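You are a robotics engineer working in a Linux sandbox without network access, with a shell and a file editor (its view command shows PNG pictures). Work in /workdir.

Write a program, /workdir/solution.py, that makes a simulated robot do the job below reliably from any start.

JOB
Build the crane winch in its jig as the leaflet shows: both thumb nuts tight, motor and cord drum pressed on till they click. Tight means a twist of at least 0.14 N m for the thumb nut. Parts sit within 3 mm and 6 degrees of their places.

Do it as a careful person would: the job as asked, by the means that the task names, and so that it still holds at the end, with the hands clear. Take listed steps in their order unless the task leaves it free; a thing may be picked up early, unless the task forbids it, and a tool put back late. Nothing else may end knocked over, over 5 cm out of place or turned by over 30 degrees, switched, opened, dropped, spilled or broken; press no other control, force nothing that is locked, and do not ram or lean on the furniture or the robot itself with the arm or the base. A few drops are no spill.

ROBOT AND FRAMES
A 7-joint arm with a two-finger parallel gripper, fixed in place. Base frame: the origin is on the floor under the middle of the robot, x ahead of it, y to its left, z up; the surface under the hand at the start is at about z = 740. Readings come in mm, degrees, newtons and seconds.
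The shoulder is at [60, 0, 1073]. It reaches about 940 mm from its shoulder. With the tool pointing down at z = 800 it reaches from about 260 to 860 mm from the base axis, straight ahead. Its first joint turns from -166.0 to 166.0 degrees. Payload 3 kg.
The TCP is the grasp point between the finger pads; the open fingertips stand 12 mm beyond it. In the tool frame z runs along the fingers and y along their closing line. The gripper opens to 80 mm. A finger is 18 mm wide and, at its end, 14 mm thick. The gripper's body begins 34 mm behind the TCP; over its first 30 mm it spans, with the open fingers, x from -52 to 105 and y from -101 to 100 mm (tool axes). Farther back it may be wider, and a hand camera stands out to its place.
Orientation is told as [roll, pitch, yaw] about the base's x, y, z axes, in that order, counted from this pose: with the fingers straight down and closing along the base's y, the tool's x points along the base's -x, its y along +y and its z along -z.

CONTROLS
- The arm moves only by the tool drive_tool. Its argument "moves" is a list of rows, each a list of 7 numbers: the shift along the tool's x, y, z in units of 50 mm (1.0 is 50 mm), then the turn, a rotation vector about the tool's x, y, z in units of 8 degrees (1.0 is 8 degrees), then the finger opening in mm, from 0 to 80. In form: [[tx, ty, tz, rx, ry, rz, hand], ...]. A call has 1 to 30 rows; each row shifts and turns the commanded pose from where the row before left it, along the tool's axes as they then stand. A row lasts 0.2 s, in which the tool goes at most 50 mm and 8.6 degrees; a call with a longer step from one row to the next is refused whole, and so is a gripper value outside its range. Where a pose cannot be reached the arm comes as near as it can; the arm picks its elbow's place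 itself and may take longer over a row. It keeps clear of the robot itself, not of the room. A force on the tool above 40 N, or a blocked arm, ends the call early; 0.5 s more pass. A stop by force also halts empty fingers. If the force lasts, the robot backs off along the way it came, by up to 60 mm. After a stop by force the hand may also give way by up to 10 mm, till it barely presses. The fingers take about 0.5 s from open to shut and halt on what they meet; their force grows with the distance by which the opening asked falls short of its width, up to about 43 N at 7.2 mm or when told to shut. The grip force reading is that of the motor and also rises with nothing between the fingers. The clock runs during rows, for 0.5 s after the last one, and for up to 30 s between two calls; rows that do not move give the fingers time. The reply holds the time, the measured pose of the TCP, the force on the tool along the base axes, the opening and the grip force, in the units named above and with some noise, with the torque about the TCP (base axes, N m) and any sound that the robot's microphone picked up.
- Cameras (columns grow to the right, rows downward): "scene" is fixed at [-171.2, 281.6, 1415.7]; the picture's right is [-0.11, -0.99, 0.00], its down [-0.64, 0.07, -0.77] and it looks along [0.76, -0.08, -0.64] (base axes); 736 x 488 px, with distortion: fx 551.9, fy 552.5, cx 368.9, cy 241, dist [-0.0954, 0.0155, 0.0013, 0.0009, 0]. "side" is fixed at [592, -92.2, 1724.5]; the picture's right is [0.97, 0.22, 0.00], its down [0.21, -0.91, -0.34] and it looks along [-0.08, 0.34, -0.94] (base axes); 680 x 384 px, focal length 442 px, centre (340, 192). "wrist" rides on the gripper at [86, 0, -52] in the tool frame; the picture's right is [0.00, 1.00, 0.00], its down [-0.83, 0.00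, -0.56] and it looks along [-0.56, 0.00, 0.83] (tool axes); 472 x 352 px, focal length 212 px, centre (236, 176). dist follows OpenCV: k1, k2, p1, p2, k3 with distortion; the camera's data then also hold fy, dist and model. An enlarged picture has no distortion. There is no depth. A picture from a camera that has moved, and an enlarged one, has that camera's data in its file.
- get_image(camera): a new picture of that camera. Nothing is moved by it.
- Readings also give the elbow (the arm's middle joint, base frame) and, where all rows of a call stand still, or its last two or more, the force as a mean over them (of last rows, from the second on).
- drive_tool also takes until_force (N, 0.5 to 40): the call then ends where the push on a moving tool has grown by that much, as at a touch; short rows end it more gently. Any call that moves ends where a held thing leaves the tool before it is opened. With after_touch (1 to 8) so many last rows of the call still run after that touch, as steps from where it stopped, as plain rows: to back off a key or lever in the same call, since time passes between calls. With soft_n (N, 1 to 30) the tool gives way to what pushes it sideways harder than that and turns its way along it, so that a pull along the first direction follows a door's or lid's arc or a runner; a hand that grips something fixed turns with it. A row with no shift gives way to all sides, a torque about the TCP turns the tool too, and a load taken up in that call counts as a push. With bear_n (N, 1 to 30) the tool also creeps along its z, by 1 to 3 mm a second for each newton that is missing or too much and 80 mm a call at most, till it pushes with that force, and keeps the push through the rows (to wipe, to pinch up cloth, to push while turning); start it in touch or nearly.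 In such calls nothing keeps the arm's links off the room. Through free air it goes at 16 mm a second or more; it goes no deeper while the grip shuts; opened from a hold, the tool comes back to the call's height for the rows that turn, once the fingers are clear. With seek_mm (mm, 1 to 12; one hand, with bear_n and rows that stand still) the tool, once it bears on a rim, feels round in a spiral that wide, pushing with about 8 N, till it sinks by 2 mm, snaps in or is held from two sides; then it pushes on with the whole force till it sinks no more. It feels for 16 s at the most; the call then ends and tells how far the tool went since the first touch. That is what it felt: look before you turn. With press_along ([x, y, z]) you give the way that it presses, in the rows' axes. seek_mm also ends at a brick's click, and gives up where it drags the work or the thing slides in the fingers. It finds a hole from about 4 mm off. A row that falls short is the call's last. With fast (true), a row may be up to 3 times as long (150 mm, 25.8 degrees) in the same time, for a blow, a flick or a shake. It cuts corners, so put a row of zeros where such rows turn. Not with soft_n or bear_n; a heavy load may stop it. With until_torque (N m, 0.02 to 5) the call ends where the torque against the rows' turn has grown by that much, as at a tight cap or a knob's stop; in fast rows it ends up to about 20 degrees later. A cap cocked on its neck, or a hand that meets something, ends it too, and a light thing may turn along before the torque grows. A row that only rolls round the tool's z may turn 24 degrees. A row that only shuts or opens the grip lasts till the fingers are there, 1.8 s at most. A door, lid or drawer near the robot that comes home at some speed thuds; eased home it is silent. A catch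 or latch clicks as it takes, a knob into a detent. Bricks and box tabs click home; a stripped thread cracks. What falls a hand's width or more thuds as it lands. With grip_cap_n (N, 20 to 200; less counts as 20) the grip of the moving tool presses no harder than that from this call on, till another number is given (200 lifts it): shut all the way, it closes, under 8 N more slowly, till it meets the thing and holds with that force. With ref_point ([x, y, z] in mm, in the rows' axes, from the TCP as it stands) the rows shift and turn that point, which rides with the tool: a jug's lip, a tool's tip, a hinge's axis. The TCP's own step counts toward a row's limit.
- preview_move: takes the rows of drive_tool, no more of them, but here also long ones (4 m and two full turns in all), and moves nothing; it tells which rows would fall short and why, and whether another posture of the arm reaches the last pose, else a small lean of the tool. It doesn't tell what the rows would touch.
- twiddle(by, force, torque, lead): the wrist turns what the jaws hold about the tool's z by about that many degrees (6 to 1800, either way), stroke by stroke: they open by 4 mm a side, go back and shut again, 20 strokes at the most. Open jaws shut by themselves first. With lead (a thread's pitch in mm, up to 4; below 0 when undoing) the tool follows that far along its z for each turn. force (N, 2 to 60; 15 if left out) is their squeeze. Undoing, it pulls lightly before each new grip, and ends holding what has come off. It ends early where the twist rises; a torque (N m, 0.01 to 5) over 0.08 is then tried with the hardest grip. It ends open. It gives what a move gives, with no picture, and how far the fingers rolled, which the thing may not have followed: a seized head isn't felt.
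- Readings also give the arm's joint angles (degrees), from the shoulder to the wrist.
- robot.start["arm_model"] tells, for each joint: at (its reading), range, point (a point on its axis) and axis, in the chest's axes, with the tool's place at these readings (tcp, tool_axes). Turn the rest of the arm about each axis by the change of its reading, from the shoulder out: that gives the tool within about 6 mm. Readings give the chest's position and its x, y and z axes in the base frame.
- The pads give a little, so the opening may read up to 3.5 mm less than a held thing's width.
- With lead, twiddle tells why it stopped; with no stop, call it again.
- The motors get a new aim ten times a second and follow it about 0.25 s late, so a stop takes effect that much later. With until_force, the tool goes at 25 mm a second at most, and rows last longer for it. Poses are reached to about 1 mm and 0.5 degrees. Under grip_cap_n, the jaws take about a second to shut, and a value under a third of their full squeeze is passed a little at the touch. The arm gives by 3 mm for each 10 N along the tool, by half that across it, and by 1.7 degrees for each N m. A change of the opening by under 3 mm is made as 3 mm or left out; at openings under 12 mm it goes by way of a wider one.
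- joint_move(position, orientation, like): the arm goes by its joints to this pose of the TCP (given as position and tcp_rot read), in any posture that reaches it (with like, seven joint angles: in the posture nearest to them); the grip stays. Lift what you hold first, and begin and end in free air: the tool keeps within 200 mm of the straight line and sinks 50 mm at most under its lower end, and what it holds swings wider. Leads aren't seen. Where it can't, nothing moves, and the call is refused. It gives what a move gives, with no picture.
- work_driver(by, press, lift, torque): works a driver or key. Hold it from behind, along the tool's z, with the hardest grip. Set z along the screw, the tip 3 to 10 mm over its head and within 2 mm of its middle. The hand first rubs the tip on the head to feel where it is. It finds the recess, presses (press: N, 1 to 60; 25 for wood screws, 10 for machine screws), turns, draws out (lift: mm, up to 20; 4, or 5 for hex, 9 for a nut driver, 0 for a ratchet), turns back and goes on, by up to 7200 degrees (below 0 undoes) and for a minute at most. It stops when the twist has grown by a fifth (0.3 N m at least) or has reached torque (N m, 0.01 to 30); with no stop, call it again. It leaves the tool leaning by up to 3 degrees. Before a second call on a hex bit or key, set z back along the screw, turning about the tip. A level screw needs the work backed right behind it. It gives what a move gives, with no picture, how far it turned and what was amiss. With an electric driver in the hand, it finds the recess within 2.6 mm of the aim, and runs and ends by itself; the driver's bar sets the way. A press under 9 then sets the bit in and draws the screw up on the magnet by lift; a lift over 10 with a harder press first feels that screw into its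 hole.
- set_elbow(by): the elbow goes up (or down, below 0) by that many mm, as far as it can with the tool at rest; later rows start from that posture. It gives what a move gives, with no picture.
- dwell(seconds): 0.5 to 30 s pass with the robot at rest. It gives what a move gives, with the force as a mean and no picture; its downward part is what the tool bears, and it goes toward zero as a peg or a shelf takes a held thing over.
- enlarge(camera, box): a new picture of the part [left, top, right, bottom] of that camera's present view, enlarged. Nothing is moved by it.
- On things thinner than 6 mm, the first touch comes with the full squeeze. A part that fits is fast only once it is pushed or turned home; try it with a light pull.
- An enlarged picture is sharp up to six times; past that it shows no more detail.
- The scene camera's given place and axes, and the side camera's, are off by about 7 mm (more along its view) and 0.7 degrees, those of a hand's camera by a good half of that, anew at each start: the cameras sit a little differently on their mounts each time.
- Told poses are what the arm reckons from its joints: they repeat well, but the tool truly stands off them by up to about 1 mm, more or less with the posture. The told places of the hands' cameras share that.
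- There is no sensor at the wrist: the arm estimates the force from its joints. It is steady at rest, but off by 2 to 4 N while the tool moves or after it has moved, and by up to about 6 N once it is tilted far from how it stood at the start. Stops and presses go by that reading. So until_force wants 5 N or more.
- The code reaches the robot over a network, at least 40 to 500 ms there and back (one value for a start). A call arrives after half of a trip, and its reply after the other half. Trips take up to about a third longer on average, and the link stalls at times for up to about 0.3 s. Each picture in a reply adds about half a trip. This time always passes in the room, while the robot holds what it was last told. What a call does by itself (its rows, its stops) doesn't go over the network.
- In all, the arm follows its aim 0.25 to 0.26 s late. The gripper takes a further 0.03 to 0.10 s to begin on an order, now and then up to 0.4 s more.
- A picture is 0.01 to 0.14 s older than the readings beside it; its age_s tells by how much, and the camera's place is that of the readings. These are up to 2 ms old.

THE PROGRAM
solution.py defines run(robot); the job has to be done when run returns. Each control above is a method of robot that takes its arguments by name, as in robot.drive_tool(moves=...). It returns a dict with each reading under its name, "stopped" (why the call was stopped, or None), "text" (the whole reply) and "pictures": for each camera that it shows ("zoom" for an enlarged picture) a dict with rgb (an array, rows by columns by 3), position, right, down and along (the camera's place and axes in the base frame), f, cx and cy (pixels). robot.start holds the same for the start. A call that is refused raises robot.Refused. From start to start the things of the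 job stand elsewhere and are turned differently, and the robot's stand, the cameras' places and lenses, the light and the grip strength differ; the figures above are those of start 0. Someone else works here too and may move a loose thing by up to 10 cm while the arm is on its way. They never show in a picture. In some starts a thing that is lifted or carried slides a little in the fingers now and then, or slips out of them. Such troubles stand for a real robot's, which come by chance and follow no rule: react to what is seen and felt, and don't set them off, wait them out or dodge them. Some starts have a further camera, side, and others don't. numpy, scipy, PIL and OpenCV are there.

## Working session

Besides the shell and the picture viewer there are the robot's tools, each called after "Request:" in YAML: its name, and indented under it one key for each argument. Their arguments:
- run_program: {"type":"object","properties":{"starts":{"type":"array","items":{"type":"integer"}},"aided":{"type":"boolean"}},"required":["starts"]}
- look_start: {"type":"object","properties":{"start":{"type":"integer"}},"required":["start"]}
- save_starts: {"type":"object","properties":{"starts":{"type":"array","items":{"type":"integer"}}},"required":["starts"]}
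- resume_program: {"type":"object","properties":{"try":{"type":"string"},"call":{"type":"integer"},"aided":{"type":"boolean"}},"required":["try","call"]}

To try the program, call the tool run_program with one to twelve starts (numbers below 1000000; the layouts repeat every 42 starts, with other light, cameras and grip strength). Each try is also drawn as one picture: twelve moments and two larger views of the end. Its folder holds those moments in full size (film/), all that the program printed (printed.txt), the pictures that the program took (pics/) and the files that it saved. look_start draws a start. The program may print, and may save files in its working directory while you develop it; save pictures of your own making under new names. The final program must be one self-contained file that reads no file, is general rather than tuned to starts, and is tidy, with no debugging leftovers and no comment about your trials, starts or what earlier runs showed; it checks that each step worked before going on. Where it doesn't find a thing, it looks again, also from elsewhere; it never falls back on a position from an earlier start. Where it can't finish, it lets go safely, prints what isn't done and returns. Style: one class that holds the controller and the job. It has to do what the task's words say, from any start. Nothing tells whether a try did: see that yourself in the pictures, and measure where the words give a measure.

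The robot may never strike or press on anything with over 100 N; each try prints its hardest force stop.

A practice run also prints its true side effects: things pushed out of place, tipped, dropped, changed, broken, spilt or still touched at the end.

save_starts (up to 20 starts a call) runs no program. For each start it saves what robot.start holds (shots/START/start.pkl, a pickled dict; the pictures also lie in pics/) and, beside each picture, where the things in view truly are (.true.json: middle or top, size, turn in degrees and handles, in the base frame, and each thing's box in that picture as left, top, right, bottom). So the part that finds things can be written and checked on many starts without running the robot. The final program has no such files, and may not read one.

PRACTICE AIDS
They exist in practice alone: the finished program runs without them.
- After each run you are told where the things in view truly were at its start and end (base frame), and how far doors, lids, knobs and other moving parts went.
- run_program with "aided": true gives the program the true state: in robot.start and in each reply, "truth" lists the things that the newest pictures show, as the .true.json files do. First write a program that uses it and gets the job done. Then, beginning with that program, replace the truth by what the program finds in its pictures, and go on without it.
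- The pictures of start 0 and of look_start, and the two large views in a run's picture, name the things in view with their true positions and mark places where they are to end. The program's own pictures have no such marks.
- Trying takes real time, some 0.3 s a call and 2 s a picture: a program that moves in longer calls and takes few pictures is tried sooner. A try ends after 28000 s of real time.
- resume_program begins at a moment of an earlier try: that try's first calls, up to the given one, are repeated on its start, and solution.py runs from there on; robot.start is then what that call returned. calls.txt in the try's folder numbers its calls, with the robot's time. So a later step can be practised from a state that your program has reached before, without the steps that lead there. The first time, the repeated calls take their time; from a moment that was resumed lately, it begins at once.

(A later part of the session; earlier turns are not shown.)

```bash
cd /workdir && wc -l src/*.py && cat src/a_geo.py src/b_parts.py
```

```text
  190 src/a_geo.py
  137 src/b_parts.py
  176 src/c_arm.py
  186 src/d_vision.py
  293 src/e_survey.py
  238 src/f_handle.py
  159 src/g_seat.py
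   55 src/h_job.py
    3 src/z_run.py
 1437 total
"""Builds the crane winch in its jig.

Parts are spotted by colour, measured by fitting their edges in the wrist camera's pictures,
and set in place by touch. Lengths are in mm, angles in degrees, poses are 4 x 4 matrices.
The hand's frame has its origin at the TCP, z up the fingers and y along their closing line;
the wrist camera looks along its x.
"""
from collections import namedtuple
from contextlib import suppress
from itertools import product

import cv2
import numpy as np
from numpy.linalg import inv, norm
from scipy.optimize import least_squares
from scipy.spatial.transform import Rotation

Box = namedtuple("Box", "x0 x1 y0 y1 z0 z1 edges", defaults=["tbv"])
Rod = namedtuple("Rod", "x y r z0 z1 edges teeth tip flat", defaults=["tbv", 0, 0, 99])
Picture = namedtuple("Picture", "camera f centre image hand width")
Grip = namedtuple("Grip", "x z yaws width cost", defaults=[0])


def twist(v):
    """The pose made of a shift v[:3] and a rotation vector v[3:]."""
    pose = np.eye(4)
    pose[:3, :3] = Rotation.from_rotvec(np.radians(v[3:6])).as_matrix()
    pose[:3, 3] = v[:3]
    return pose


def untwist(pose):
    return np.r_[pose[:3, 3], np.degrees(Rotation.from_matrix(pose[:3, :3]).as_rotvec())]


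def frame(x=0.0, y=0.0, z=0.0, yaw=0.0):
    return twist([x, y, z, 0.0, 0.0, yaw])


def lean(pitch, roll=0.0):
    return twist([0.0, 0.0, 0.0, roll, pitch, 0.0])


def raised(pose, by):
    return frame(z=by) @ pose


def apply(pose, points):
    return np.asarray(points, float) @ pose[:3, :3].T + pose[:3, 3]


def wrap(angle):
    return (angle + 180) % 360 - 180


def yaw_of(pose):
    return np.degrees(np.arctan2(pose[1, 0] - pose[0, 1], pose[0, 0] + pose[1, 1]))


def tilt_of(pose):
    return np.degrees(np.arccos(np.clip(pose[2, 2], -1, 1)))


def octant(normals):
    """For each normal the nearest of eight directions in a half turn."""
    return np.round(np.arctan2(normals[:, 1], normals[:, 0]) * 8 / np.pi).astype(int) % 8


def grid(reach, height, step):
    """The points of a block about the origin."""
    return np.array(list(product(*(np.arange(-(r // step), r // step + 1) * step for r in (reach, reach, height)))))


def ring(x, y, r, z):
    return Rod(x, y, r, z, z, "t")


def bore(r, z0, z1):
    return [ring(0, 0, r, z0), ring(0, 0, r, z1)]


def outline(shape, step, eye=None):
    """Points and directions along the top (t), bottom (b) and upright (v) edges of a shape."""
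    points, along = [], []

    def line(a, b):
        a, b = np.array(a, float), np.array(b, float)
        length = norm(b - a)
        trim = min(0.2, 2.0 / length)
        s = np.linspace(trim, 1 - trim, int(min(length / step, 40)) + 2)
        points.append(a + s[:, None] * (b - a))
        along.append(np.tile((b - a) / length, (len(s), 1)))

    for s in shape:
        levels = [z for z, key in ((s.z1, "t"), (s.z0, "b")) if key in s.edges or eye is None]
        if isinstance(s, Box):
            corners = [(s.x0, s.y0), (s.x1, s.y0), (s.x1, s.y1), (s.x0, s.y1)]
            for a, b in zip(corners, corners[1:] + corners[:1]):
                for z in levels:
                    line((*a, z), (*b, z))
                if "v" in s.edges:
                    line((*a, s.z0), (*a, s.z1))
            continue
        if s.teeth:
            a = (np.arange(s.teeth)[:, None] + (-0.14, 0.14, 0.33, 0.67)).ravel() * 2 * np.pi / s.teeth
            r = np.tile((s.tip, s.tip, s.r, s.r), s.teeth)
            for z, every in ((s.z1, 1), (s.z0, 4)):
                corners = np.c_[s.x + r * np.cos(a), s.y + r * np.sin(a), np.full(len(a), z)]
                sides = (np.roll(corners, -1, 0) - corners)[::every]
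                points.append(corners[::every] + sides / 2)
                along.append(sides / norm(sides, axis=1, keepdims=True))
            continue
        a = np.linspace(0, 2 * np.pi, int(np.clip(2 * np.pi * s.r / step, 12, 120)), endpoint=False)
        y = np.clip(s.r * np.sin(a), -s.flat, s.flat)
        for z in levels:
            points.append(np.c_[s.x + s.r * np.cos(a), s.y + y, np.full(len(a), z)])
            along.append(np.c_[-np.sin(a), np.cos(a) * (np.abs(y) < s.flat), np.zeros(len(a))])
        if "v" not in s.edges:
            continue
        sides = np.arange(4) * np.pi / 2
        if eye is not None:
            dx, dy = eye[0] - s.x, eye[1] - s.y
            if np.hypot(dx, dy) < 2 * s.r:
                continue
            sides = np.arctan2(dy, dx) + np.array([-1, 1]) * np.arccos(s.r / np.hypot(dx, dy))
        for b in sides:
            y = np.clip(s.r * np.sin(b), -s.flat, s.flat)
            foot = (s.x + np.sign(np.cos(b)) * np.sqrt(max(s.r ** 2 - y ** 2, 0)), s.y + y)
            line((*foot, s.z0), (*foot, s.z1))
    return np.vstack(points), np.vstack(along)


def hidden(shape, eye, points, grow):
    """Tells which points the shape, grown by so many mm, hides from the eye."""
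    ray = eye - points
    ray[np.abs(ray) < 1e-9] = 1e-9
    out = np.zeros(len(points), bool)
    for s in shape:
        if s.z1 == s.z0:
            continue
        slabs = [(2, s.z0, s.z1)]
        near, far = np.zeros(len(points)), np.ones(len(points))
        if isinstance(s, Box):
            slabs += [(0, s.x0, s.x1), (1, s.y0, s.y1)]
        else:
            slabs.append((1, s.y - s.flat, s.y + s.flat))
            o = points[:, :2] - (s.x, s.y)
            a, b = (ray[:, :2] ** 2).sum(1), (o * ray[:, :2]).sum(1)
            root = np.sqrt(np.maximum(b * b - a * ((o ** 2).sum(1) - (s.r + grow) ** 2), 0))
            near, far = np.maximum(near, (-b - root) / a), np.minimum(far, (-b + root) / a)
        for k, low, high in slabs:
            t0, t1 = (low - grow - points[:, k]) / ray[:, k], (high + grow - points[:, k]) / ray[:, k]
            near, far = np.maximum(near, np.minimum(t0, t1)), np.minimum(far, np.maximum(t0, t1))
        out |= near < far
    return out


def distance(shape, points):
    """How far the nearest point is from the shape; below zero where it is inside."""
    nearest = np.inf
    for s in shape:
        up = np.abs(points[:, 2] - (s.z0 + s.z1) / 2) - (s.z1 - s.z0) / 2
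        if isinstance(s, Box):
            out = np.c_[np.abs(points[:, 0] - (s.x0 + s.x1) / 2) - (s.x1 - s.x0) / 2,
                        np.abs(points[:, 1] - (s.y0 + s.y1) / 2) - (s.y1 - s.y0) / 2, up]
        else:
            out = np.c_[np.hypot(points[:, 0] - s.x, points[:, 1] - s.y) - s.r, up]
        gaps = norm(np.maximum(out, 0), axis=1) + np.minimum(out.max(1), 0)
        nearest = min(nearest, gaps.min(initial=np.inf))
    return nearest


def mirrored(*boxes):
    """The boxes and their mirror images across y = 0."""
    return [b for box in boxes for b in (box, box._replace(y0=-box.y1, y1=-box.y0))]


def fingers(width, bulge=0.0):
    half = width / 2
    return mirrored(Box(-9, 9, half - bulge, half + 14.5, -12, 9), Box(-10.5, 10.5, half + 1, half + 27, 8, 40))


def shaft(length):
    return [Rod(0, 0, 2, 0.7, length - 0.7), Rod(0, 0, 1.3, 0, length, "t")]


def gear(teeth, root, tip, z0, z1):
    return [Rod(0, 0, root, z0, z1, "", teeth, tip), Rod(0, 0, 4.5, 0, 19.7), *bore(2.15, 0, 19.7)]


# The hand without its fingers: palm, connector, camera and wrist.
PALM = [Box(-26, 26, -101, 101, 34, 100), Box(22, 52, -22, 22, 42, 100), Box(-110, -74, -20, 20, 40, 90),
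        Box(-90, 0, -25, 25, 60, 100), Rod(0, 0, 60, 100, 330)]
CORNERS = np.array([corner for box in PALM[:3] for corner in product(box[0:2], box[2:4], box[4:5])])
MOUNT = frame(-86.38, 0, 51.0) @ lean(-34.22) @ frame(yaw=90) @ lean(0, 180)
VIEW = np.array([472, 352])
FOCUS = 211.7
SHOULDER = np.array([60.0, 0.0, 1073.0])
UPPER_ARM, FOREARM = 326.6, 392.8
TOOL_AXES = np.array([-1, 1, -1, -1, 1, -1])
TABLE = 740.0

BOSSES = (-20, 4, 30)
STUDS = (-67, 67)
SOCKET = -40.6
SHAPES = {
    "jig": [Box(-99.8, 99.8, -45.8, 45.8, 0, 10, "t"), Box(76.9, 82.3, -20, 20, 10, 17),
            *mirrored(Box(56.2, 72.2, 28.7, 34.1, 10, 17), Box(-72.2, -56.2, 28.7, 34.1, 10, 17),
                      Box(-82.3, -76.9, 8, 24, 10, 17))],
    "tray": [Box(-99.7, 99.7, -47.8, 47.8, 0, 6, "tb"), Rod(68, 27.5, 9.8, 6, 16.4),
             *(Rod(x, 30.5, 5.9, 6, 16.4) for x in (-75, -30, 15))],
    "case": [Box(-76.1, 76.1, -28, 28, 0, 3.2, "b"), Box(-73.6, 73.6, -25.5, 25.5, 0, 3.2, "t"),
             *mirrored(Box(-76.1, 76.1, 25.5, 28, 0, 13, "t")),
             Box(-76.1, -73.6, -28, 28, 0, 13, "t"), Box(73.6, 76.1, -28, 28, 0, 13, "t"),
             Box(-86, -76.1, -6.5, 6.5, 0, 4.2),
             *(s for x in BOSSES for s in (Rod(x, 0, 5.8, 3.2, 11.8), ring(x, 0, 2.1, 11.8))),
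             *(s for x in STUDS for s in (Rod(x, 0, 5.6, 3.2, 32.7), Rod(x, 0, 2.5, 32.7, 45.8, "tv")))],
    "bridge": [Box(-76.1, 76.1, -17.1, 17.1, 0, 3, "tb"), ring(SOCKET, 0, 4.1, 3),
               *mirrored(Box(-26, 10, 14.6, 17.1, 3, 12.3, "tv"), Box(-51.3, -29.9, 8.2, 10, 3, 13, "tb")),
               Box(-53.1, -51.3, -10, 10, 3, 13), Box(-29.9, -28.1, -10, 10, 3, 13),
               *(ring(x, 0, 2.25, 3) for x in BOSSES), *(ring(x, 0, 2.8, 3) for x in STUDS)],
    "left shaft": shaft(35),
    "middle shaft": shaft(35),
    "long shaft": shaft(58),
    "red gear": gear(40, 19.0, 21.05, 3.05, 7.6),
    "green gear": gear(36, 17.0, 19.05, 9.1, 13.6) + [Rod(0, 0, 6.2, 2.6, 9.1, "bv")],
    "white gear": gear(56, 17.5, 18.8, 14.9, 19.45) + [Rod(0, 0, 6.2, 8.6, 14.9, "bv")],
    "left nut": [Rod(0, 0, 6, 0.5, 5.2, "bv"), Rod(0, 0, 9.4, 5.2, 14, "", 24, 10.17), *bore(2.77, 0.5, 14)],
    "motor": [Rod(0, 0, 10, 9.7, 28.7, flat=7.55), Rod(0, 0, 10, 28.7, 33.7, "tv", flat=7.55),
              Box(-6.55, 6.55, -7.55, 7.55, 9.7, 28.7, "v"), Rod(0, 0, 4.9, 33.7, 36, "t"), ring(0, 0, 1, 37.1),
              Rod(0, 0, 3, 0.4, 5.6), Rod(0, 0, 3, 8, 9.7, "b")],
    "spacer": [Rod(0, 0, 7, 0.2, 7.9), *bore(2.25, 0.2, 7.9)],
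    "drum": [Rod(0, 0, 15, 0, 3), Rod(0, 0, 10.7, 3, 16.8, "bv"), Rod(0, 0, 15, 16.8, 20),
             ring(0, 0, 7.1, 20), Rod(0, 0, 5, 20, 24, "t"), ring(0, 0, 2.1, 0)],
}
SHAPES["right nut"] = SHAPES["left nut"]
CLOUDS = {name: outline(shape, 4)[0] for name, shape in SHAPES.items()}
MIDDLES = {name: (cloud.min(0) + cloud.max(0)) / 2 for name, cloud in CLOUDS.items()}
TOOTHLESS = {name: [Rod(s.x, s.y, (s.r + s.tip) / 2, s.z0, s.z1) if getattr(s, "teeth", 0) else s for s in shape]
             for name, shape in SHAPES.items()}
MOTOR_DOT = np.array([0, -7.55, 24.7])
LEAFLET_SLOPE = np.tan(np.radians(28))

# Colours as log(R/G), log(B/G) and log brightness, all relative to the green mat.
MAT_TINT = (-0.22, -0.19)
COLOURS = {"mat": (0, 0, 0), "yellow": (0.5, -1.3, 0.2), "brass": (0.42, -0.66, 0.2), "orange": (0.8, -0.6, 0.1),
           "red": (1.4, 0, -0.2), "green": (-0.7, -0.5, -0.2), "blue": (-0.29, 0.73, -0.2),
           "grey": (0.24, 0.15, 0.3), "black": (0.24, 0.15, -1.07)}

PAINT = {"tray": "black", "case": "yellow", "bridge": "yellow", "red gear": "red", "green gear": "green",
         "left nut": "brass", "right nut": "brass", "spacer": "orange", "drum": "blue"}

# How things look on the mat: half length, half width, height of what is seen.
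LOOKS = {"jig": (100, 46, 8), "tray": (100, 48, 5), "case": (77, 29, 8), "bridge": (76, 17, 3),
         "drum": (15, 15, 15), "spacer": (6, 6, 5), "left nut": (9, 9, 10), "right nut": (9, 9, 10)}

TRAY_SLOTS = {"left shaft": frame(15, 30.5, 6), "middle shaft": frame(-30, 30.5, 6),
              "long shaft": frame(-75, 30.5, 6), "red gear": frame(0, -20, 6), "green gear": frame(65, -20, 6),
              "white gear": frame(-65, -20, 6), "motor": frame(68, 27.5, 8)}

# The steps in the leaflet's order: each part's seat in the case (the case's is in the jig), how far above
# its seat it first meets something, and how far above it may stay under a light push.
SEATS = {"case": (frame(0, 0, 10), 7, 2), "left shaft": (frame(-20, 0, 3.2), 8.6, 2),
         "middle shaft": (frame(4, 0, 3.2), 8.6, 2), "long shaft": (frame(30, 0, 3.2), 8.6, 2),
         "red gear": (frame(30, 0, 11.8), 49.4, 2), "green gear": (frame(4, 0, 11.8), 26.4, 2),
         "white gear": (frame(-20, 0, 11.8), 26.4, 2), "bridge": (frame(0, 0, 32.7), 28.5, 2.5),
         "left nut": (frame(-67, 0, 35.7), 10.1, 7.5), "right nut": (frame(67, 0, 35.7), 10.1, 7.5),
         "motor": (frame(SOCKET, 0, 26.6), 9.8, 6), "spacer": (frame(30, 0, 35.7), 25.5, 2.5),
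         "drum": (frame(30, 0, 45), 16.2, 5)}
STROKE = 200
PITCH = 0.8
# The twists in N m at which a nut's last strokes stop; a weak grip slips before the higher one.
TWISTS = (0.3, 0.3, 0.3, 0.17, 0.17, 0.17)
KEYED = ("case", "bridge", "motor")
PRESSED = ("motor", "drum")
NUTS = ("left nut", "right nut")
SHAFTS = ("left shaft", "middle shaft", "long shaft")
PLATES = ("case", "bridge")
REVERSIBLE = (*SHAFTS, "spacer")
SLENDER = (*SHAFTS, "motor")
PECKS = ((0, 0), (0.9, 0), (-0.9, 0), (0, 0.9), (0, -0.9), (0, 0), (1.9, 0), (-1.9, 0), (1.1, 1.2), (-1.1, -1.2),
         (1.1, -1.2), (-1.1, 1.2), (3, 0), (-3, 0))
AXLES = {"red gear": "long shaft", "green gear": "middle shaft", "white gear": "left shaft", "bridge": "long shaft",
         "spacer": "long shaft", "drum": "long shaft"}

# Grips: where along the part, the fingertips' height over its foot, the hand's yaws, the width held.
ANY_YAW = range(0, 360, 15)
GRIPS = {"case": [Grip(0, 1.8, (0, 180), 56), Grip(-67, 15, ANY_YAW, 11.2, 8), Grip(67, 15, ANY_YAW, 11.2, 8)],
         "left shaft": [Grip(0, 19, ANY_YAW, 4)], "middle shaft": [Grip(0, 19, ANY_YAW, 4)],
         "long shaft": [Grip(0, 36, ANY_YAW, 4)], "red gear": [Grip(0, 9, ANY_YAW, 9)],
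         "green gear": [Grip(0, 3.5, ANY_YAW, 36)], "white gear": [Grip(0, 7, ANY_YAW, 36)],
         "bridge": [Grip(-7, 1.5, (0, 180), 34.2), Grip(SOCKET, 4.5, (90, 270), 25, 8)],
         "left nut": [Grip(0, 2, ANY_YAW, 19.7)], "right nut": [Grip(0, 2, ANY_YAW, 19.7)],
         "motor": [Grip(0, 21, (0, 180), 15.2)], "spacer": [Grip(0, 1.5, ANY_YAW, 14)],
         "drum": [Grip(0, 2, ANY_YAW, 30)]}

# Grips for a part that has tumbled, with the height of the point that the pads take.
TUMBLED_GRIPS = {"case": [Grip(0, 10, (0, 180), 56), *(Grip(x, 27, ANY_YAW, 11.2, 8) for x in STUDS)],
                 "left shaft": [Grip(0, 28, ANY_YAW, 4), Grip(0, 18, ANY_YAW, 4, 8)],
                 "long shaft": [Grip(0, 46, ANY_YAW, 4), Grip(0, 29, ANY_YAW, 4, 8)],
                 "red gear": [Grip(0, 5.3, ANY_YAW, 41)], "green gear": [Grip(0, 11.3, ANY_YAW, 37)],
                 "white gear": [Grip(0, 17.2, ANY_YAW, 37)],
                 "bridge": [Grip(-7, 10, (0, 180), 34.2), Grip(SOCKET, 11, (90, 270), 25, 8)],
                 "left nut": [Grip(0, 9.6, ANY_YAW, 19.7)],
                 "motor": [Grip(0, 29, (0, 180), 15.2), Grip(0, 29, (45, 75, 105, 135, 225, 255, 285, 315), 20, 4)],
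                 "spacer": [Grip(0, 4, ANY_YAW, 14)], "drum": [Grip(0, 10, ANY_YAW, 30)]}
TUMBLED_GRIPS.update({"middle shaft": TUMBLED_GRIPS["left shaft"], "right nut": TUMBLED_GRIPS["left nut"]})
# How far the hand may pitch with its fingertips at the table.
PITCH_RANGE = (-25.5, 45.5)
# How a part may lie in the fingers: as it was taken, slid down, pushed aside, slid far down. Each has the share of
# found edges under which it is tried, its handicap, how far the part has sunk, and the spread about that.
HOLDS = ((1.0, 0, 0, (0.3, 0.7, 0.7, 1, 0.4, 1.5)), (0.8, 0.1, 0, (0.05, 0.7, 3, 1, 6, 2)),
         (0.8, 0.15, 0, (1.5, 0.7, 0.3, 1, 3, 2)), (0.55, 0.15, 13, (1, 0.7, 4, 1, 6, 2)))


def attitudes(name):
    """The ways in which a dropped part may have come to rest."""
    if name in PLATES:
        tilts = ((0, 0), (9, 0), (-9, 0), (0, 17), (0, -17))
        return [frame(yaw=yaw) @ lean(*tilt) for yaw in range(0, 360, 5) for tilt in tilts]
    step = 9 if name in SHAFTS else 15
    return [frame(yaw=yaw) @ lean(tilt) @ frame(yaw=spin)
            for tilt in range(0, 91 if name in REVERSIBLE else 181, step)
            for yaw in np.linspace(0, 360, int(360 * np.sin(np.radians(tilt)) / step) + 1, endpoint=False)
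            for spin in (range(0, 180, 45) if name == "motor" else [0])]
```

```bash
cd /workdir && cat src/c_arm.py src/d_vision.py
```

```text
class WinchBuilder:
    def __init__(self, robot):
        self.robot = robot
        self.random = np.random.default_rng(0)
        self.mount_error = np.eye(4)
        self.floor = frame(z=TABLE)
        self.leaflet = np.zeros((0, 3))
        self.pose = {}
        self.on_tray = list(TRAY_SLOTS)
        self.built = []
        self.astray = set()
        self.held = None
        self.taken = self.in_hand = np.eye(4)
        self.opening = 80.0
        self.grip_width = 0.0
        self.clicked = False
        self.read(robot.start)
        self.aim = self.hand

    # ------------------------------------------------------------------ the arm

    def read(self, reply):
        self.hand = frame(*reply["position"])
        self.hand[:3, :3] = Rotation.from_euler("xyz", reply["tcp_rot"], degrees=True).as_matrix()
        self.width = reply["width"]
        self.joints = reply["joint angles"]
        self.clicked |= any(sound in str(reply.get("heard")) for sound in ("click", "snap"))
        return reply

    @staticmethod
    def azimuth(hand):
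        return np.degrees(np.arctan2(hand[1, 3] - SHOULDER[1], hand[0, 3] - SHOULDER[0]))

    def wrist(self, hand):
        """The last joint's angle from the middle of its range."""
        return wrap(self.azimuth(hand) - yaw_of(hand) + 45)

    @staticmethod
    def contortion(hand, joint):
        """How far the forearm and the hand must roll for a steep pose, with the wrist joint there and the elbow up."""
        stretch, side = norm(joint), np.array([-joint[1], joint[0], 0]) / norm(joint[:2])
        bend = np.arccos((stretch ** 2 + FOREARM ** 2 - UPPER_ARM ** 2) / (2 * stretch * FOREARM)) + np.radians(12)
        hinge = np.cross(hand[:3, 2], joint * np.cos(bend) + np.cross(side, joint) * np.sin(bend)) / stretch
        forearm = np.degrees(np.arctan2(norm(np.cross(hinge, side)), hinge @ side - 0.1))
        return max(forearm, abs(wrap(45 - np.degrees(np.arctan2(*hinge @ hand[:3, :2])))))

    def strain(self, hand):
        """The cost of a pose for the arm: small where it is easy, infinite where it is out of reach."""
        flange = apply(hand, (0, 0, 207)) - SHOULDER
        out = flange - hand[:3, 2] * (flange @ hand[:3, 2])
        joint = flange - 88 * out / norm(out)
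        stretch, turn = norm(joint), abs(self.wrist(hand))
        if stretch > 710 or norm(flange[:2]) < 215:
            return np.inf
        if tilt_of(hand) > 22:
            turn = max(turn, self.contortion(hand, joint))
        if turn > 142:
            return np.inf
        return (max(stretch - 675, 215 - stretch, 0) / 15) ** 2 + (max(turn - 110, 0) / 20) ** 2

    def line(self, start, goal, step):
        """Poses from start to goal, turning the way that keeps the wrist within its range."""
        turn = wrap(self.azimuth(goal) - self.azimuth(start)) - self.wrist(goal) + self.wrist(start)
        first, last = (untwist(frame(yaw=-yaw_of(start) - t) @ p)[3:] for t, p in ((0, start), (turn, goal)))
        shift = goal[:3, 3] - start[:3, 3]
        count = int(max(1, np.ceil(norm(shift) / step), np.ceil((abs(turn) + norm(last - first)) / 8)))
        return [frame(*(start[:3, 3] + k * shift), yaw_of(start) + k * turn)
                @ twist([0, 0, 0, *(first + k * (last - first))]) for k in np.arange(1, count + 1) / count]

    def row(self, motion):
        return [*map(float, motion * TOOL_AXES / (50, 50, 50, 8, 8, 8)), float(self.opening)]

    def run_rows(self, rows, goal, **options):
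        """Runs rows that lead to the goal. Tells whether they got through without a stop."""
        stopped = any(self.read(self.robot.drive_tool(moves=rows[k:k + 30], **options))["stopped"]
                      for k in range(0, len(rows), 30))
        miss = untwist(inv(goal) @ self.hand)
        self.aim = self.hand if stopped or norm(miss[:3]) > 2 or norm(miss[3:]) > 1 else goal
        if self.held and not self.holds():
            raise RuntimeError(f"the {self.held} slipped out of the fingers")
        return not stopped

    def drive(self, *goals, step=40.0, rest=2, **options):
        """Goes through the goals in straight lines. Tells whether it got through without a stop."""
        poses = [self.aim]
        for goal in goals:
            poses += self.line(poses[-1], goal, step)
        poses += poses[-1:] * rest
        return self.run_rows([self.row(untwist(inv(a) @ b)) for a, b in zip(poses, poses[1:])], poses[-1], **options)

    def touch(self, *goals, force=6.0, step=1.5):
        """Goes slowly through the goals. Tells whether it met something."""
        return not self.drive(*goals, step=step, rest=1, until_force=force)

    def settle(self, target, offset, within):
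        """Brings a point of the hand over the target; a short hop frees the joints from their friction."""
        for _ in range(2):
            miss = (target - apply(self.hand, offset))[:2]
            if norm(miss) < within:
                return
            goal = frame(*miss) @ self.aim
            self.drive(raised(goal, 4), goal, step=2)

    def set_fingers(self, opening):
        self.opening = float(np.clip(opening, 0, 80))
        self.drive(rest=3)

    def unwind(self):
        """Where the elbow has swung aside, takes the empty hand high up and puts the arm in its easy posture."""
        if abs(self.joints[2]) < 50:
            return
        heading, height = float(self.azimuth(self.floor)), TABLE + 360
        self.drive(raised(self.aim, height - self.aim[2, 3]))
        place = apply(frame(*SHOULDER[:2], height, heading), (450, 0, 0))
        with suppress(self.robot.Refused):
            self.read(self.robot.joint_move(position=place.tolist(), orientation=[0.0, 0.0, heading + 45],
                                            like=[heading, -20.0, 0.0, 135.0, 0.0, 60.0, -45.0]))
        self.aim = self.hand

    # ------------------------------------------------------------------ keeping clear of things

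    def points_of(self, name):
        return apply(self.pose[name], CLOUDS[name])

    def near(self, point):
        return [name for name in self.pose if norm(self.points_of(name) - point, axis=1).min() < 70]

    def scenery(self, names, but=(), shapes=SHAPES):
        return [(shapes[name], self.pose[name]) for name in names if name not in but and name != self.held]

    def obstacles(self, *but):
        names = [name for name in self.pose if name != self.held and name not in but]
        return np.vstack([self.leaflet, *map(self.points_of, names)])

    def clearance(self, hand, opening, points):
        """The gap between the hand and the points, or between its body and the table."""
        near = points[norm(points[:, :2] - hand[:2, 3], axis=1) < 170 + 5 * tilt_of(hand)]
        return min(distance(PALM + fingers(opening), apply(inv(hand), near)),
                   apply(hand, CORNERS)[:, 2].min() - self.floor[2, 3])

    def solid(self, points, *but):
        """Tells whether any of the points, which lie close together, is inside a thing."""
        return any(distance(shape, apply(inv(pose), points)) < 0 for shape, pose in self.scenery(self.pose, but)
                   if norm(pose[:3, 3] - points[0]) < 200)

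    def blocked(self, hand, opening, name, stroke=0):
        """Tells whether the fingertips, coming down and closing by the stroke, meet anything but the part."""
        across = opening / 2 + np.linspace(-stroke / 2, 14, 7 + int(stroke / 4.5))
        tips = apply(hand, list(product((-9, 0, 9), np.r_[across, -across], [-12])))
        way = np.vstack([tips + (0, 0, height) for height in (1.2, 4, 7, 10, 15, 20, 30, 40)])
        return way[:, 2].min() < self.floor[2, 3] or self.solid(way, name)

    def travel(self, goal):
        """Goes up, across and down, no higher than it takes to pass over everything."""
        points = self.obstacles()
        opening = self.width if self.held else max(self.width, self.opening)

        def clear(hand):
            load = distance(SHAPES[self.held], apply(inv(hand @ self.in_hand), points)) if self.held else np.inf
            return min(self.clearance(hand, opening, points), load) > 9

        height = max(self.aim[2, 3], goal[2, 3])
        route = [raised(self.aim, height - self.aim[2, 3]), raised(goal, height - goal[2, 3])]
        if max(map(tilt_of, route)) > 42 and abs(self.wrist(goal) - self.wrist(self.aim)) > 30:
            route[1:1] = [frame(*np.mean(route, axis=0)[:3, 3], yaw_of(pose)) for pose in route]
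        for _ in range(20):
            if all(clear(hand) for a, b in zip(route, route[1:]) for hand in self.line(a, b, 15)):
                break
            route = [raised(pose, 10) for pose in route]
        ends = [self.aim, *route, goal]
        goals = [b for a, b in zip(ends, ends[1:]) if norm(a - b) > 1e-6]
        arrived = self.drive(*goals, step=25 if self.held else 40)
        if arrived and self.aim is self.hand:
            arrived = self.drive(goal, step=20)
        return arrived and norm(goal[:3, 3] - self.hand[:3, 3]) < 10

    # ------------------------------------------------------------------ pictures

    def picture(self, points=None):
        """A wrist picture, enlarged about these points where some are given."""
        low, size = np.zeros(2), VIEW * 1.0
        if points is not None:
            seen = apply(inv(self.hand @ MOUNT @ self.mount_error), points)
            uv = np.clip(VIEW / 2 + FOCUS * seen[:, :2] / np.maximum(seen[:, 2:], 10), 0, VIEW)
            size = VIEW * np.clip(((np.ptp(uv, axis=0) + 30) / VIEW).max(), 1 / 5, 1)
            low = np.clip((uv.min(0) + uv.max(0) - size) / 2, 0, VIEW - size)
        reply = self.robot.enlarge(camera="wrist", box=[float(v) for v in (*low, *(low + size))])
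        return self.develop(reply["pictures"]["zoom"])

    def develop(self, shot):
        camera = np.eye(4)
        camera[:3, :3] = Rotation.from_matrix(np.c_[shot["right"], shot["down"], shot["along"]]).as_matrix()
        camera[:3, 3] = shot["position"]
        image = cv2.GaussianBlur(shot["rgb"].astype(np.float32), (0, 0), 0.8)
        return Picture(camera, shot["f"], np.array([shot["cx"], shot["cy"]]) - 0.5, image, self.hand, self.width)

    def project(self, picture, points):
        seen = apply(inv(picture.camera @ self.mount_error), points)
        return picture.centre + picture.f * seen[:, :2] / np.maximum(seen[:, 2:], 1)

    # ------------------------------------------------------------------ spotting things by colour

    def labels(self, picture, blanked=()):
        """For each pixel the number of the nearest colour; 255 on the fingers and on blanked things."""
        log = np.log(picture.image + 4)
        tint = np.dstack([log[..., 0] - log[..., 1], log[..., 2] - log[..., 1], log.mean(2)])
        mat = np.array([*MAT_TINT, 0])
        for reach in (0.14, 0.08):
            near = norm(tint[..., :2] - mat[:2], axis=2) < reach
            if near.sum() > 500:
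                mat = np.median(tint[near], axis=0)
        gaps = [(((tint - mat - colour) * (1, 1, 0.2)) ** 2).sum(2) for colour in COLOURS.values()]
        labels = np.argmin(gaps, axis=0).astype(np.uint8)
        blanks = [self.points_of(name) for name in blanked]
        if picture.width is not None:
            blanks += [apply(picture.hand, outline([box], 5)[0]) for box in fingers(picture.width, 4)]
        for points in blanks:
            hull = cv2.convexHull(np.clip(self.project(picture, points), -1e4, 1e4).astype(np.int32))
            cv2.fillConvexPoly(labels, hull, 255)
            cv2.polylines(labels, [hull], True, 255, 3)
        return labels

    def chart(self, picture, labels, plane, cell=2.0, cells=500):
        """The labels as they lie in a plane, in a square of cells about the plane's origin."""
        ticks = (np.arange(cells) - cells / 2) * cell
        grid = np.stack([*np.meshgrid(ticks, ticks), np.zeros((cells, cells))], -1).reshape(-1, 3)
        uv = np.clip(self.project(picture, apply(plane, grid)), -10, 1e4).astype(np.float32)
        return cv2.remap(labels, uv.reshape(cells, cells, 2), None, cv2.INTER_NEAREST, borderValue=255)

    @staticmethod
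    def mat_in(chart):
        """The largest patch of the mat's colour."""
        patches = cv2.morphologyEx((chart == 0).astype(np.uint8), cv2.MORPH_OPEN, np.ones((3, 3)))
        count, numbers, stats, _ = cv2.connectedComponentsWithStats(patches, connectivity=4)
        return numbers == 1 + stats[1:, cv2.CC_STAT_AREA].argmax() if count > 1 else patches > 0

    def spots(self, name, picture, blanked=()):
        """Places where a patch of the thing's colour and size lies on the mat, as (score, pose)."""
        length, breadth, height = LOOKS[name]
        chart = self.chart(picture, self.labels(picture, blanked), raised(self.floor, height))
        match = np.float32(chart == list(COLOURS).index(PAINT.get(name, "grey")))
        inner = match - 0.5 * np.float32(chart == 0)
        outer = np.float32(chart == 0) + 0.6 * np.float32(chart == 255) - match
        gap = 2 + height / 2
        x, y = np.meshgrid(*[2.0 * np.arange(-(length + 30) // 2, (length + 30) // 2 + 1)] * 2)
        yaws = np.arange(0, 180, 4) if length > breadth else [0]
        scores = []
        for yaw in np.radians(yaws):
            u, v = x * np.cos(yaw) + y * np.sin(yaw), y * np.cos(yaw) - x * np.sin(yaw)
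            out = np.maximum(abs(u) - length, abs(v) - breadth) if length > breadth else np.hypot(x, y) - length
            body, border = np.float32(out < 0), np.float32((out > gap) & (out < gap + 8))
            scores.append(cv2.filter2D(inner, -1, body / body.sum()) + cv2.filter2D(outer, -1, border / border.sum()))
        best, turn, found = np.max(scores, axis=0), np.argmax(scores, axis=0), []
        while len(found) < 4 and best.max() > 1.15:
            row, column = np.unravel_index(best.argmax(), best.shape)
            place = frame(2 * column - len(best), 2 * row - len(best), 0, yaws[turn[row, column]])
            found.append((float(best.max()), self.floor @ place))
            cv2.circle(best, (int(column), int(row)), int(length * 0.6 + 4), 0, -1)
        return found

    # ------------------------------------------------------------------ measuring things by their edges

    def edges(self, picture, body, others, pivot):
        """The body's visible edge points: pixels, normals, and how they move with the pivot."""
        camera = picture.camera @ self.mount_error
        eye, points, ahead = camera[:3, 3], [], []
        for shape, pose in body:
            step = 5 * norm(pose[:3, 3] - eye) / picture.f
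            p, along = outline(shape, step, apply(inv(pose), eye))
            points.append(apply(pose, p))
            ahead.append(apply(pose, p + 0.01 * along))
        points, ahead = np.vstack(points), np.vstack(ahead)
        uv = self.project(picture, points)
        tangent = self.project(picture, ahead) - uv
        seen = apply(inv(camera), points)
        scale = picture.f / np.maximum(seen[:, 2], 1)
        size = np.array(picture.image.shape[1::-1])
        keep = (uv > 4).all(1) & (uv < size - 5).all(1) & (norm(tangent, axis=1) > 0.0025 * scale)
        screens = [(*b, -0.05) for b in body] + [(*o, 0.7) for o in others]
        for shape, pose, grow in screens + [(fingers(picture.width, 0 if self.held else 1.5), picture.hand, 0.5)]:
            keep[keep] = ~hidden(shape, apply(inv(pose), eye), apply(inv(pose), points[keep]), grow)
        points, uv, tangent, seen, scale = (a[keep] for a in (points, uv, tangent, seen, scale))
        normal = tangent[:, ::-1] * (-1, 1) / norm(tangent, axis=1, keepdims=True)
        flow = scale[:, None, None] * np.dstack([np.tile(np.eye(2), (len(uv), 1, 1)), -seen[:, :2] / seen[:, 2:]])
        local = flow @ camera[:3, :3].T @ pivot[:3, :3]
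        slope = np.dstack([local, np.radians(np.cross(apply(inv(pivot), points)[:, None], local))])
        return uv, normal, slope, scale

    @staticmethod
    def edge_maps(image):
        """How clearly each pixel lies on an edge, for eight directions of the edge's normal."""
        gx, gy = (cv2.Sobel(image, -1, *order, scale=1 / 8) for order in ((1, 0), (0, 1)))
        xx, xy, yy = (gx * gx).sum(2), (gx * gy).sum(2), (gy * gy).sum(2)
        maps = []
        for a in np.arange(8) * np.pi / 8:
            power = np.float32(xx * np.cos(a) ** 2 + xy * np.sin(2 * a) + yy * np.sin(a) ** 2)
            maps.append(power / (power + 25) * (power / (xx + yy + 1e-3)) ** 3)
        return maps

    def hunt(self, picture, uv, normal, slope, spread):
        """The shift within the spread that lays most edge points on edges, by annealed sampling."""
        chosen = self.random.permutation(len(uv))[:350]
        uv, normal, slope = uv[chosen], normal[chosen], slope[chosen] * spread
        way, maps = octant(normal), self.edge_maps(picture.image)
        travel = np.sqrt((slope ** 2).sum(1).mean(0))
        tries = self.random.normal(size=(3000, 6))
        for blur in np.geomspace(max(travel.max() / 6, 1), 1, 5):
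            field = np.array([cv2.GaussianBlur(m, (0, 0), blur) for m in maps])
            last = np.array(field.shape)[:0:-1, None] - 1
            at = np.clip(np.rint(uv[..., None] + slope @ tries.T), 0, last).astype(np.int16)
            scores = field[way[:, None], at[:, 1], at[:, 0]].mean(0) * (1 - 0.004 * (tries ** 2).sum(1))
            best = tries[np.argsort(-scores)[:100]]
            jitter = np.minimum(1.2 * blur / np.maximum(travel, 1e-6), 0.7)
            tries = np.vstack([best, np.repeat(best, 14, 0) + jitter * self.random.normal(size=(1400, 6))])
        return best[0] * spread

    @staticmethod
    def nearest_edges(image, uv, normal, reach):
        """For each point the offset along its normal to the likeliest edge, and that edge's clarity."""
        steps = np.arange(-np.ceil(reach) - 2, np.ceil(reach) + 2.1, 0.5)
        profile = 0
        for aside in (-1.5, 0, 1.5):
            at = (uv + aside * normal[:, ::-1] * (1, -1))[:, None] + steps[:, None] * normal[:, None]
            profile += cv2.remap(image, np.float32(at), None, cv2.INTER_CUBIC, borderMode=cv2.BORDER_REPLICATE)
        slope = norm(profile[:, 2:] - profile[:, :-2], axis=2) / 3
        left, middle, right, steps = slope[:, :-2], slope[:, 1:-1], slope[:, 2:], steps[2:-2]
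        merit = (middle > left) * (middle >= right) * np.sqrt(middle) * np.exp(-(steps / reach) ** 2)
        at = np.arange(len(uv)), merit.argmax(1)
        offset = steps[at[1]] + 0.25 * (left - right)[at] / np.minimum((left - 2 * middle + right)[at], -1e-6)
        return np.where(merit[at] > 0, offset, 0), (merit[at] > 0) * middle[at] ** 2 / (middle[at] ** 2 + 25)

    def fit(self, body, pictures, spread, pivot, others=()):
        """Lays a body, a list of (shape, pose), on its edges in the pictures.

        It may shift along and turn about the pivot's axes by about the spread.
        Returns the motion and the share of its edges that were found.
        """
        spread = np.maximum(spread, 1e-4)
        shift, motion, support = np.zeros(6), np.eye(4), 0.0
        for reach in (None, 3, 3, 2, 1.5):
            moved = [(shape, motion @ pose) for shape, pose in body]
            views = [(p, *self.edges(p, moved, others, motion @ pivot)) for p in pictures]
            views = [view for view in views if len(view[1]) >= 12]
            if not views:
                return np.eye(4), 0.0
            if reach is None:
                shift = self.hunt(*views[-1][:4], spread)
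            else:
                rows = [(np.einsum("ni,nij->nj", normal, slope), min(1, 30 / len(uv)) / (0.09 + (0.12 * scale) ** 2),
                         *self.nearest_edges(p.image, uv, normal, reach)) for p, uv, normal, slope, scale in views]
                slope, trust, offset, clarity = map(np.concatenate, zip(*rows))
                step = np.zeros(6)
                for _ in range(6):
                    agree = clarity / (1 + ((offset - slope @ step) / (0.5 * reach)) ** 2) ** 2
                    weighted = slope.T * trust * agree
                    step = np.linalg.solve(weighted @ slope + np.diag(spread ** -2),
                                           weighted @ offset - shift / spread ** 2)
                shift = shift + step
                support = float((clarity * (np.abs(offset - slope @ step) < 1)).mean())
            motion = pivot @ twist(shift) @ inv(pivot)
        return motion, support
```

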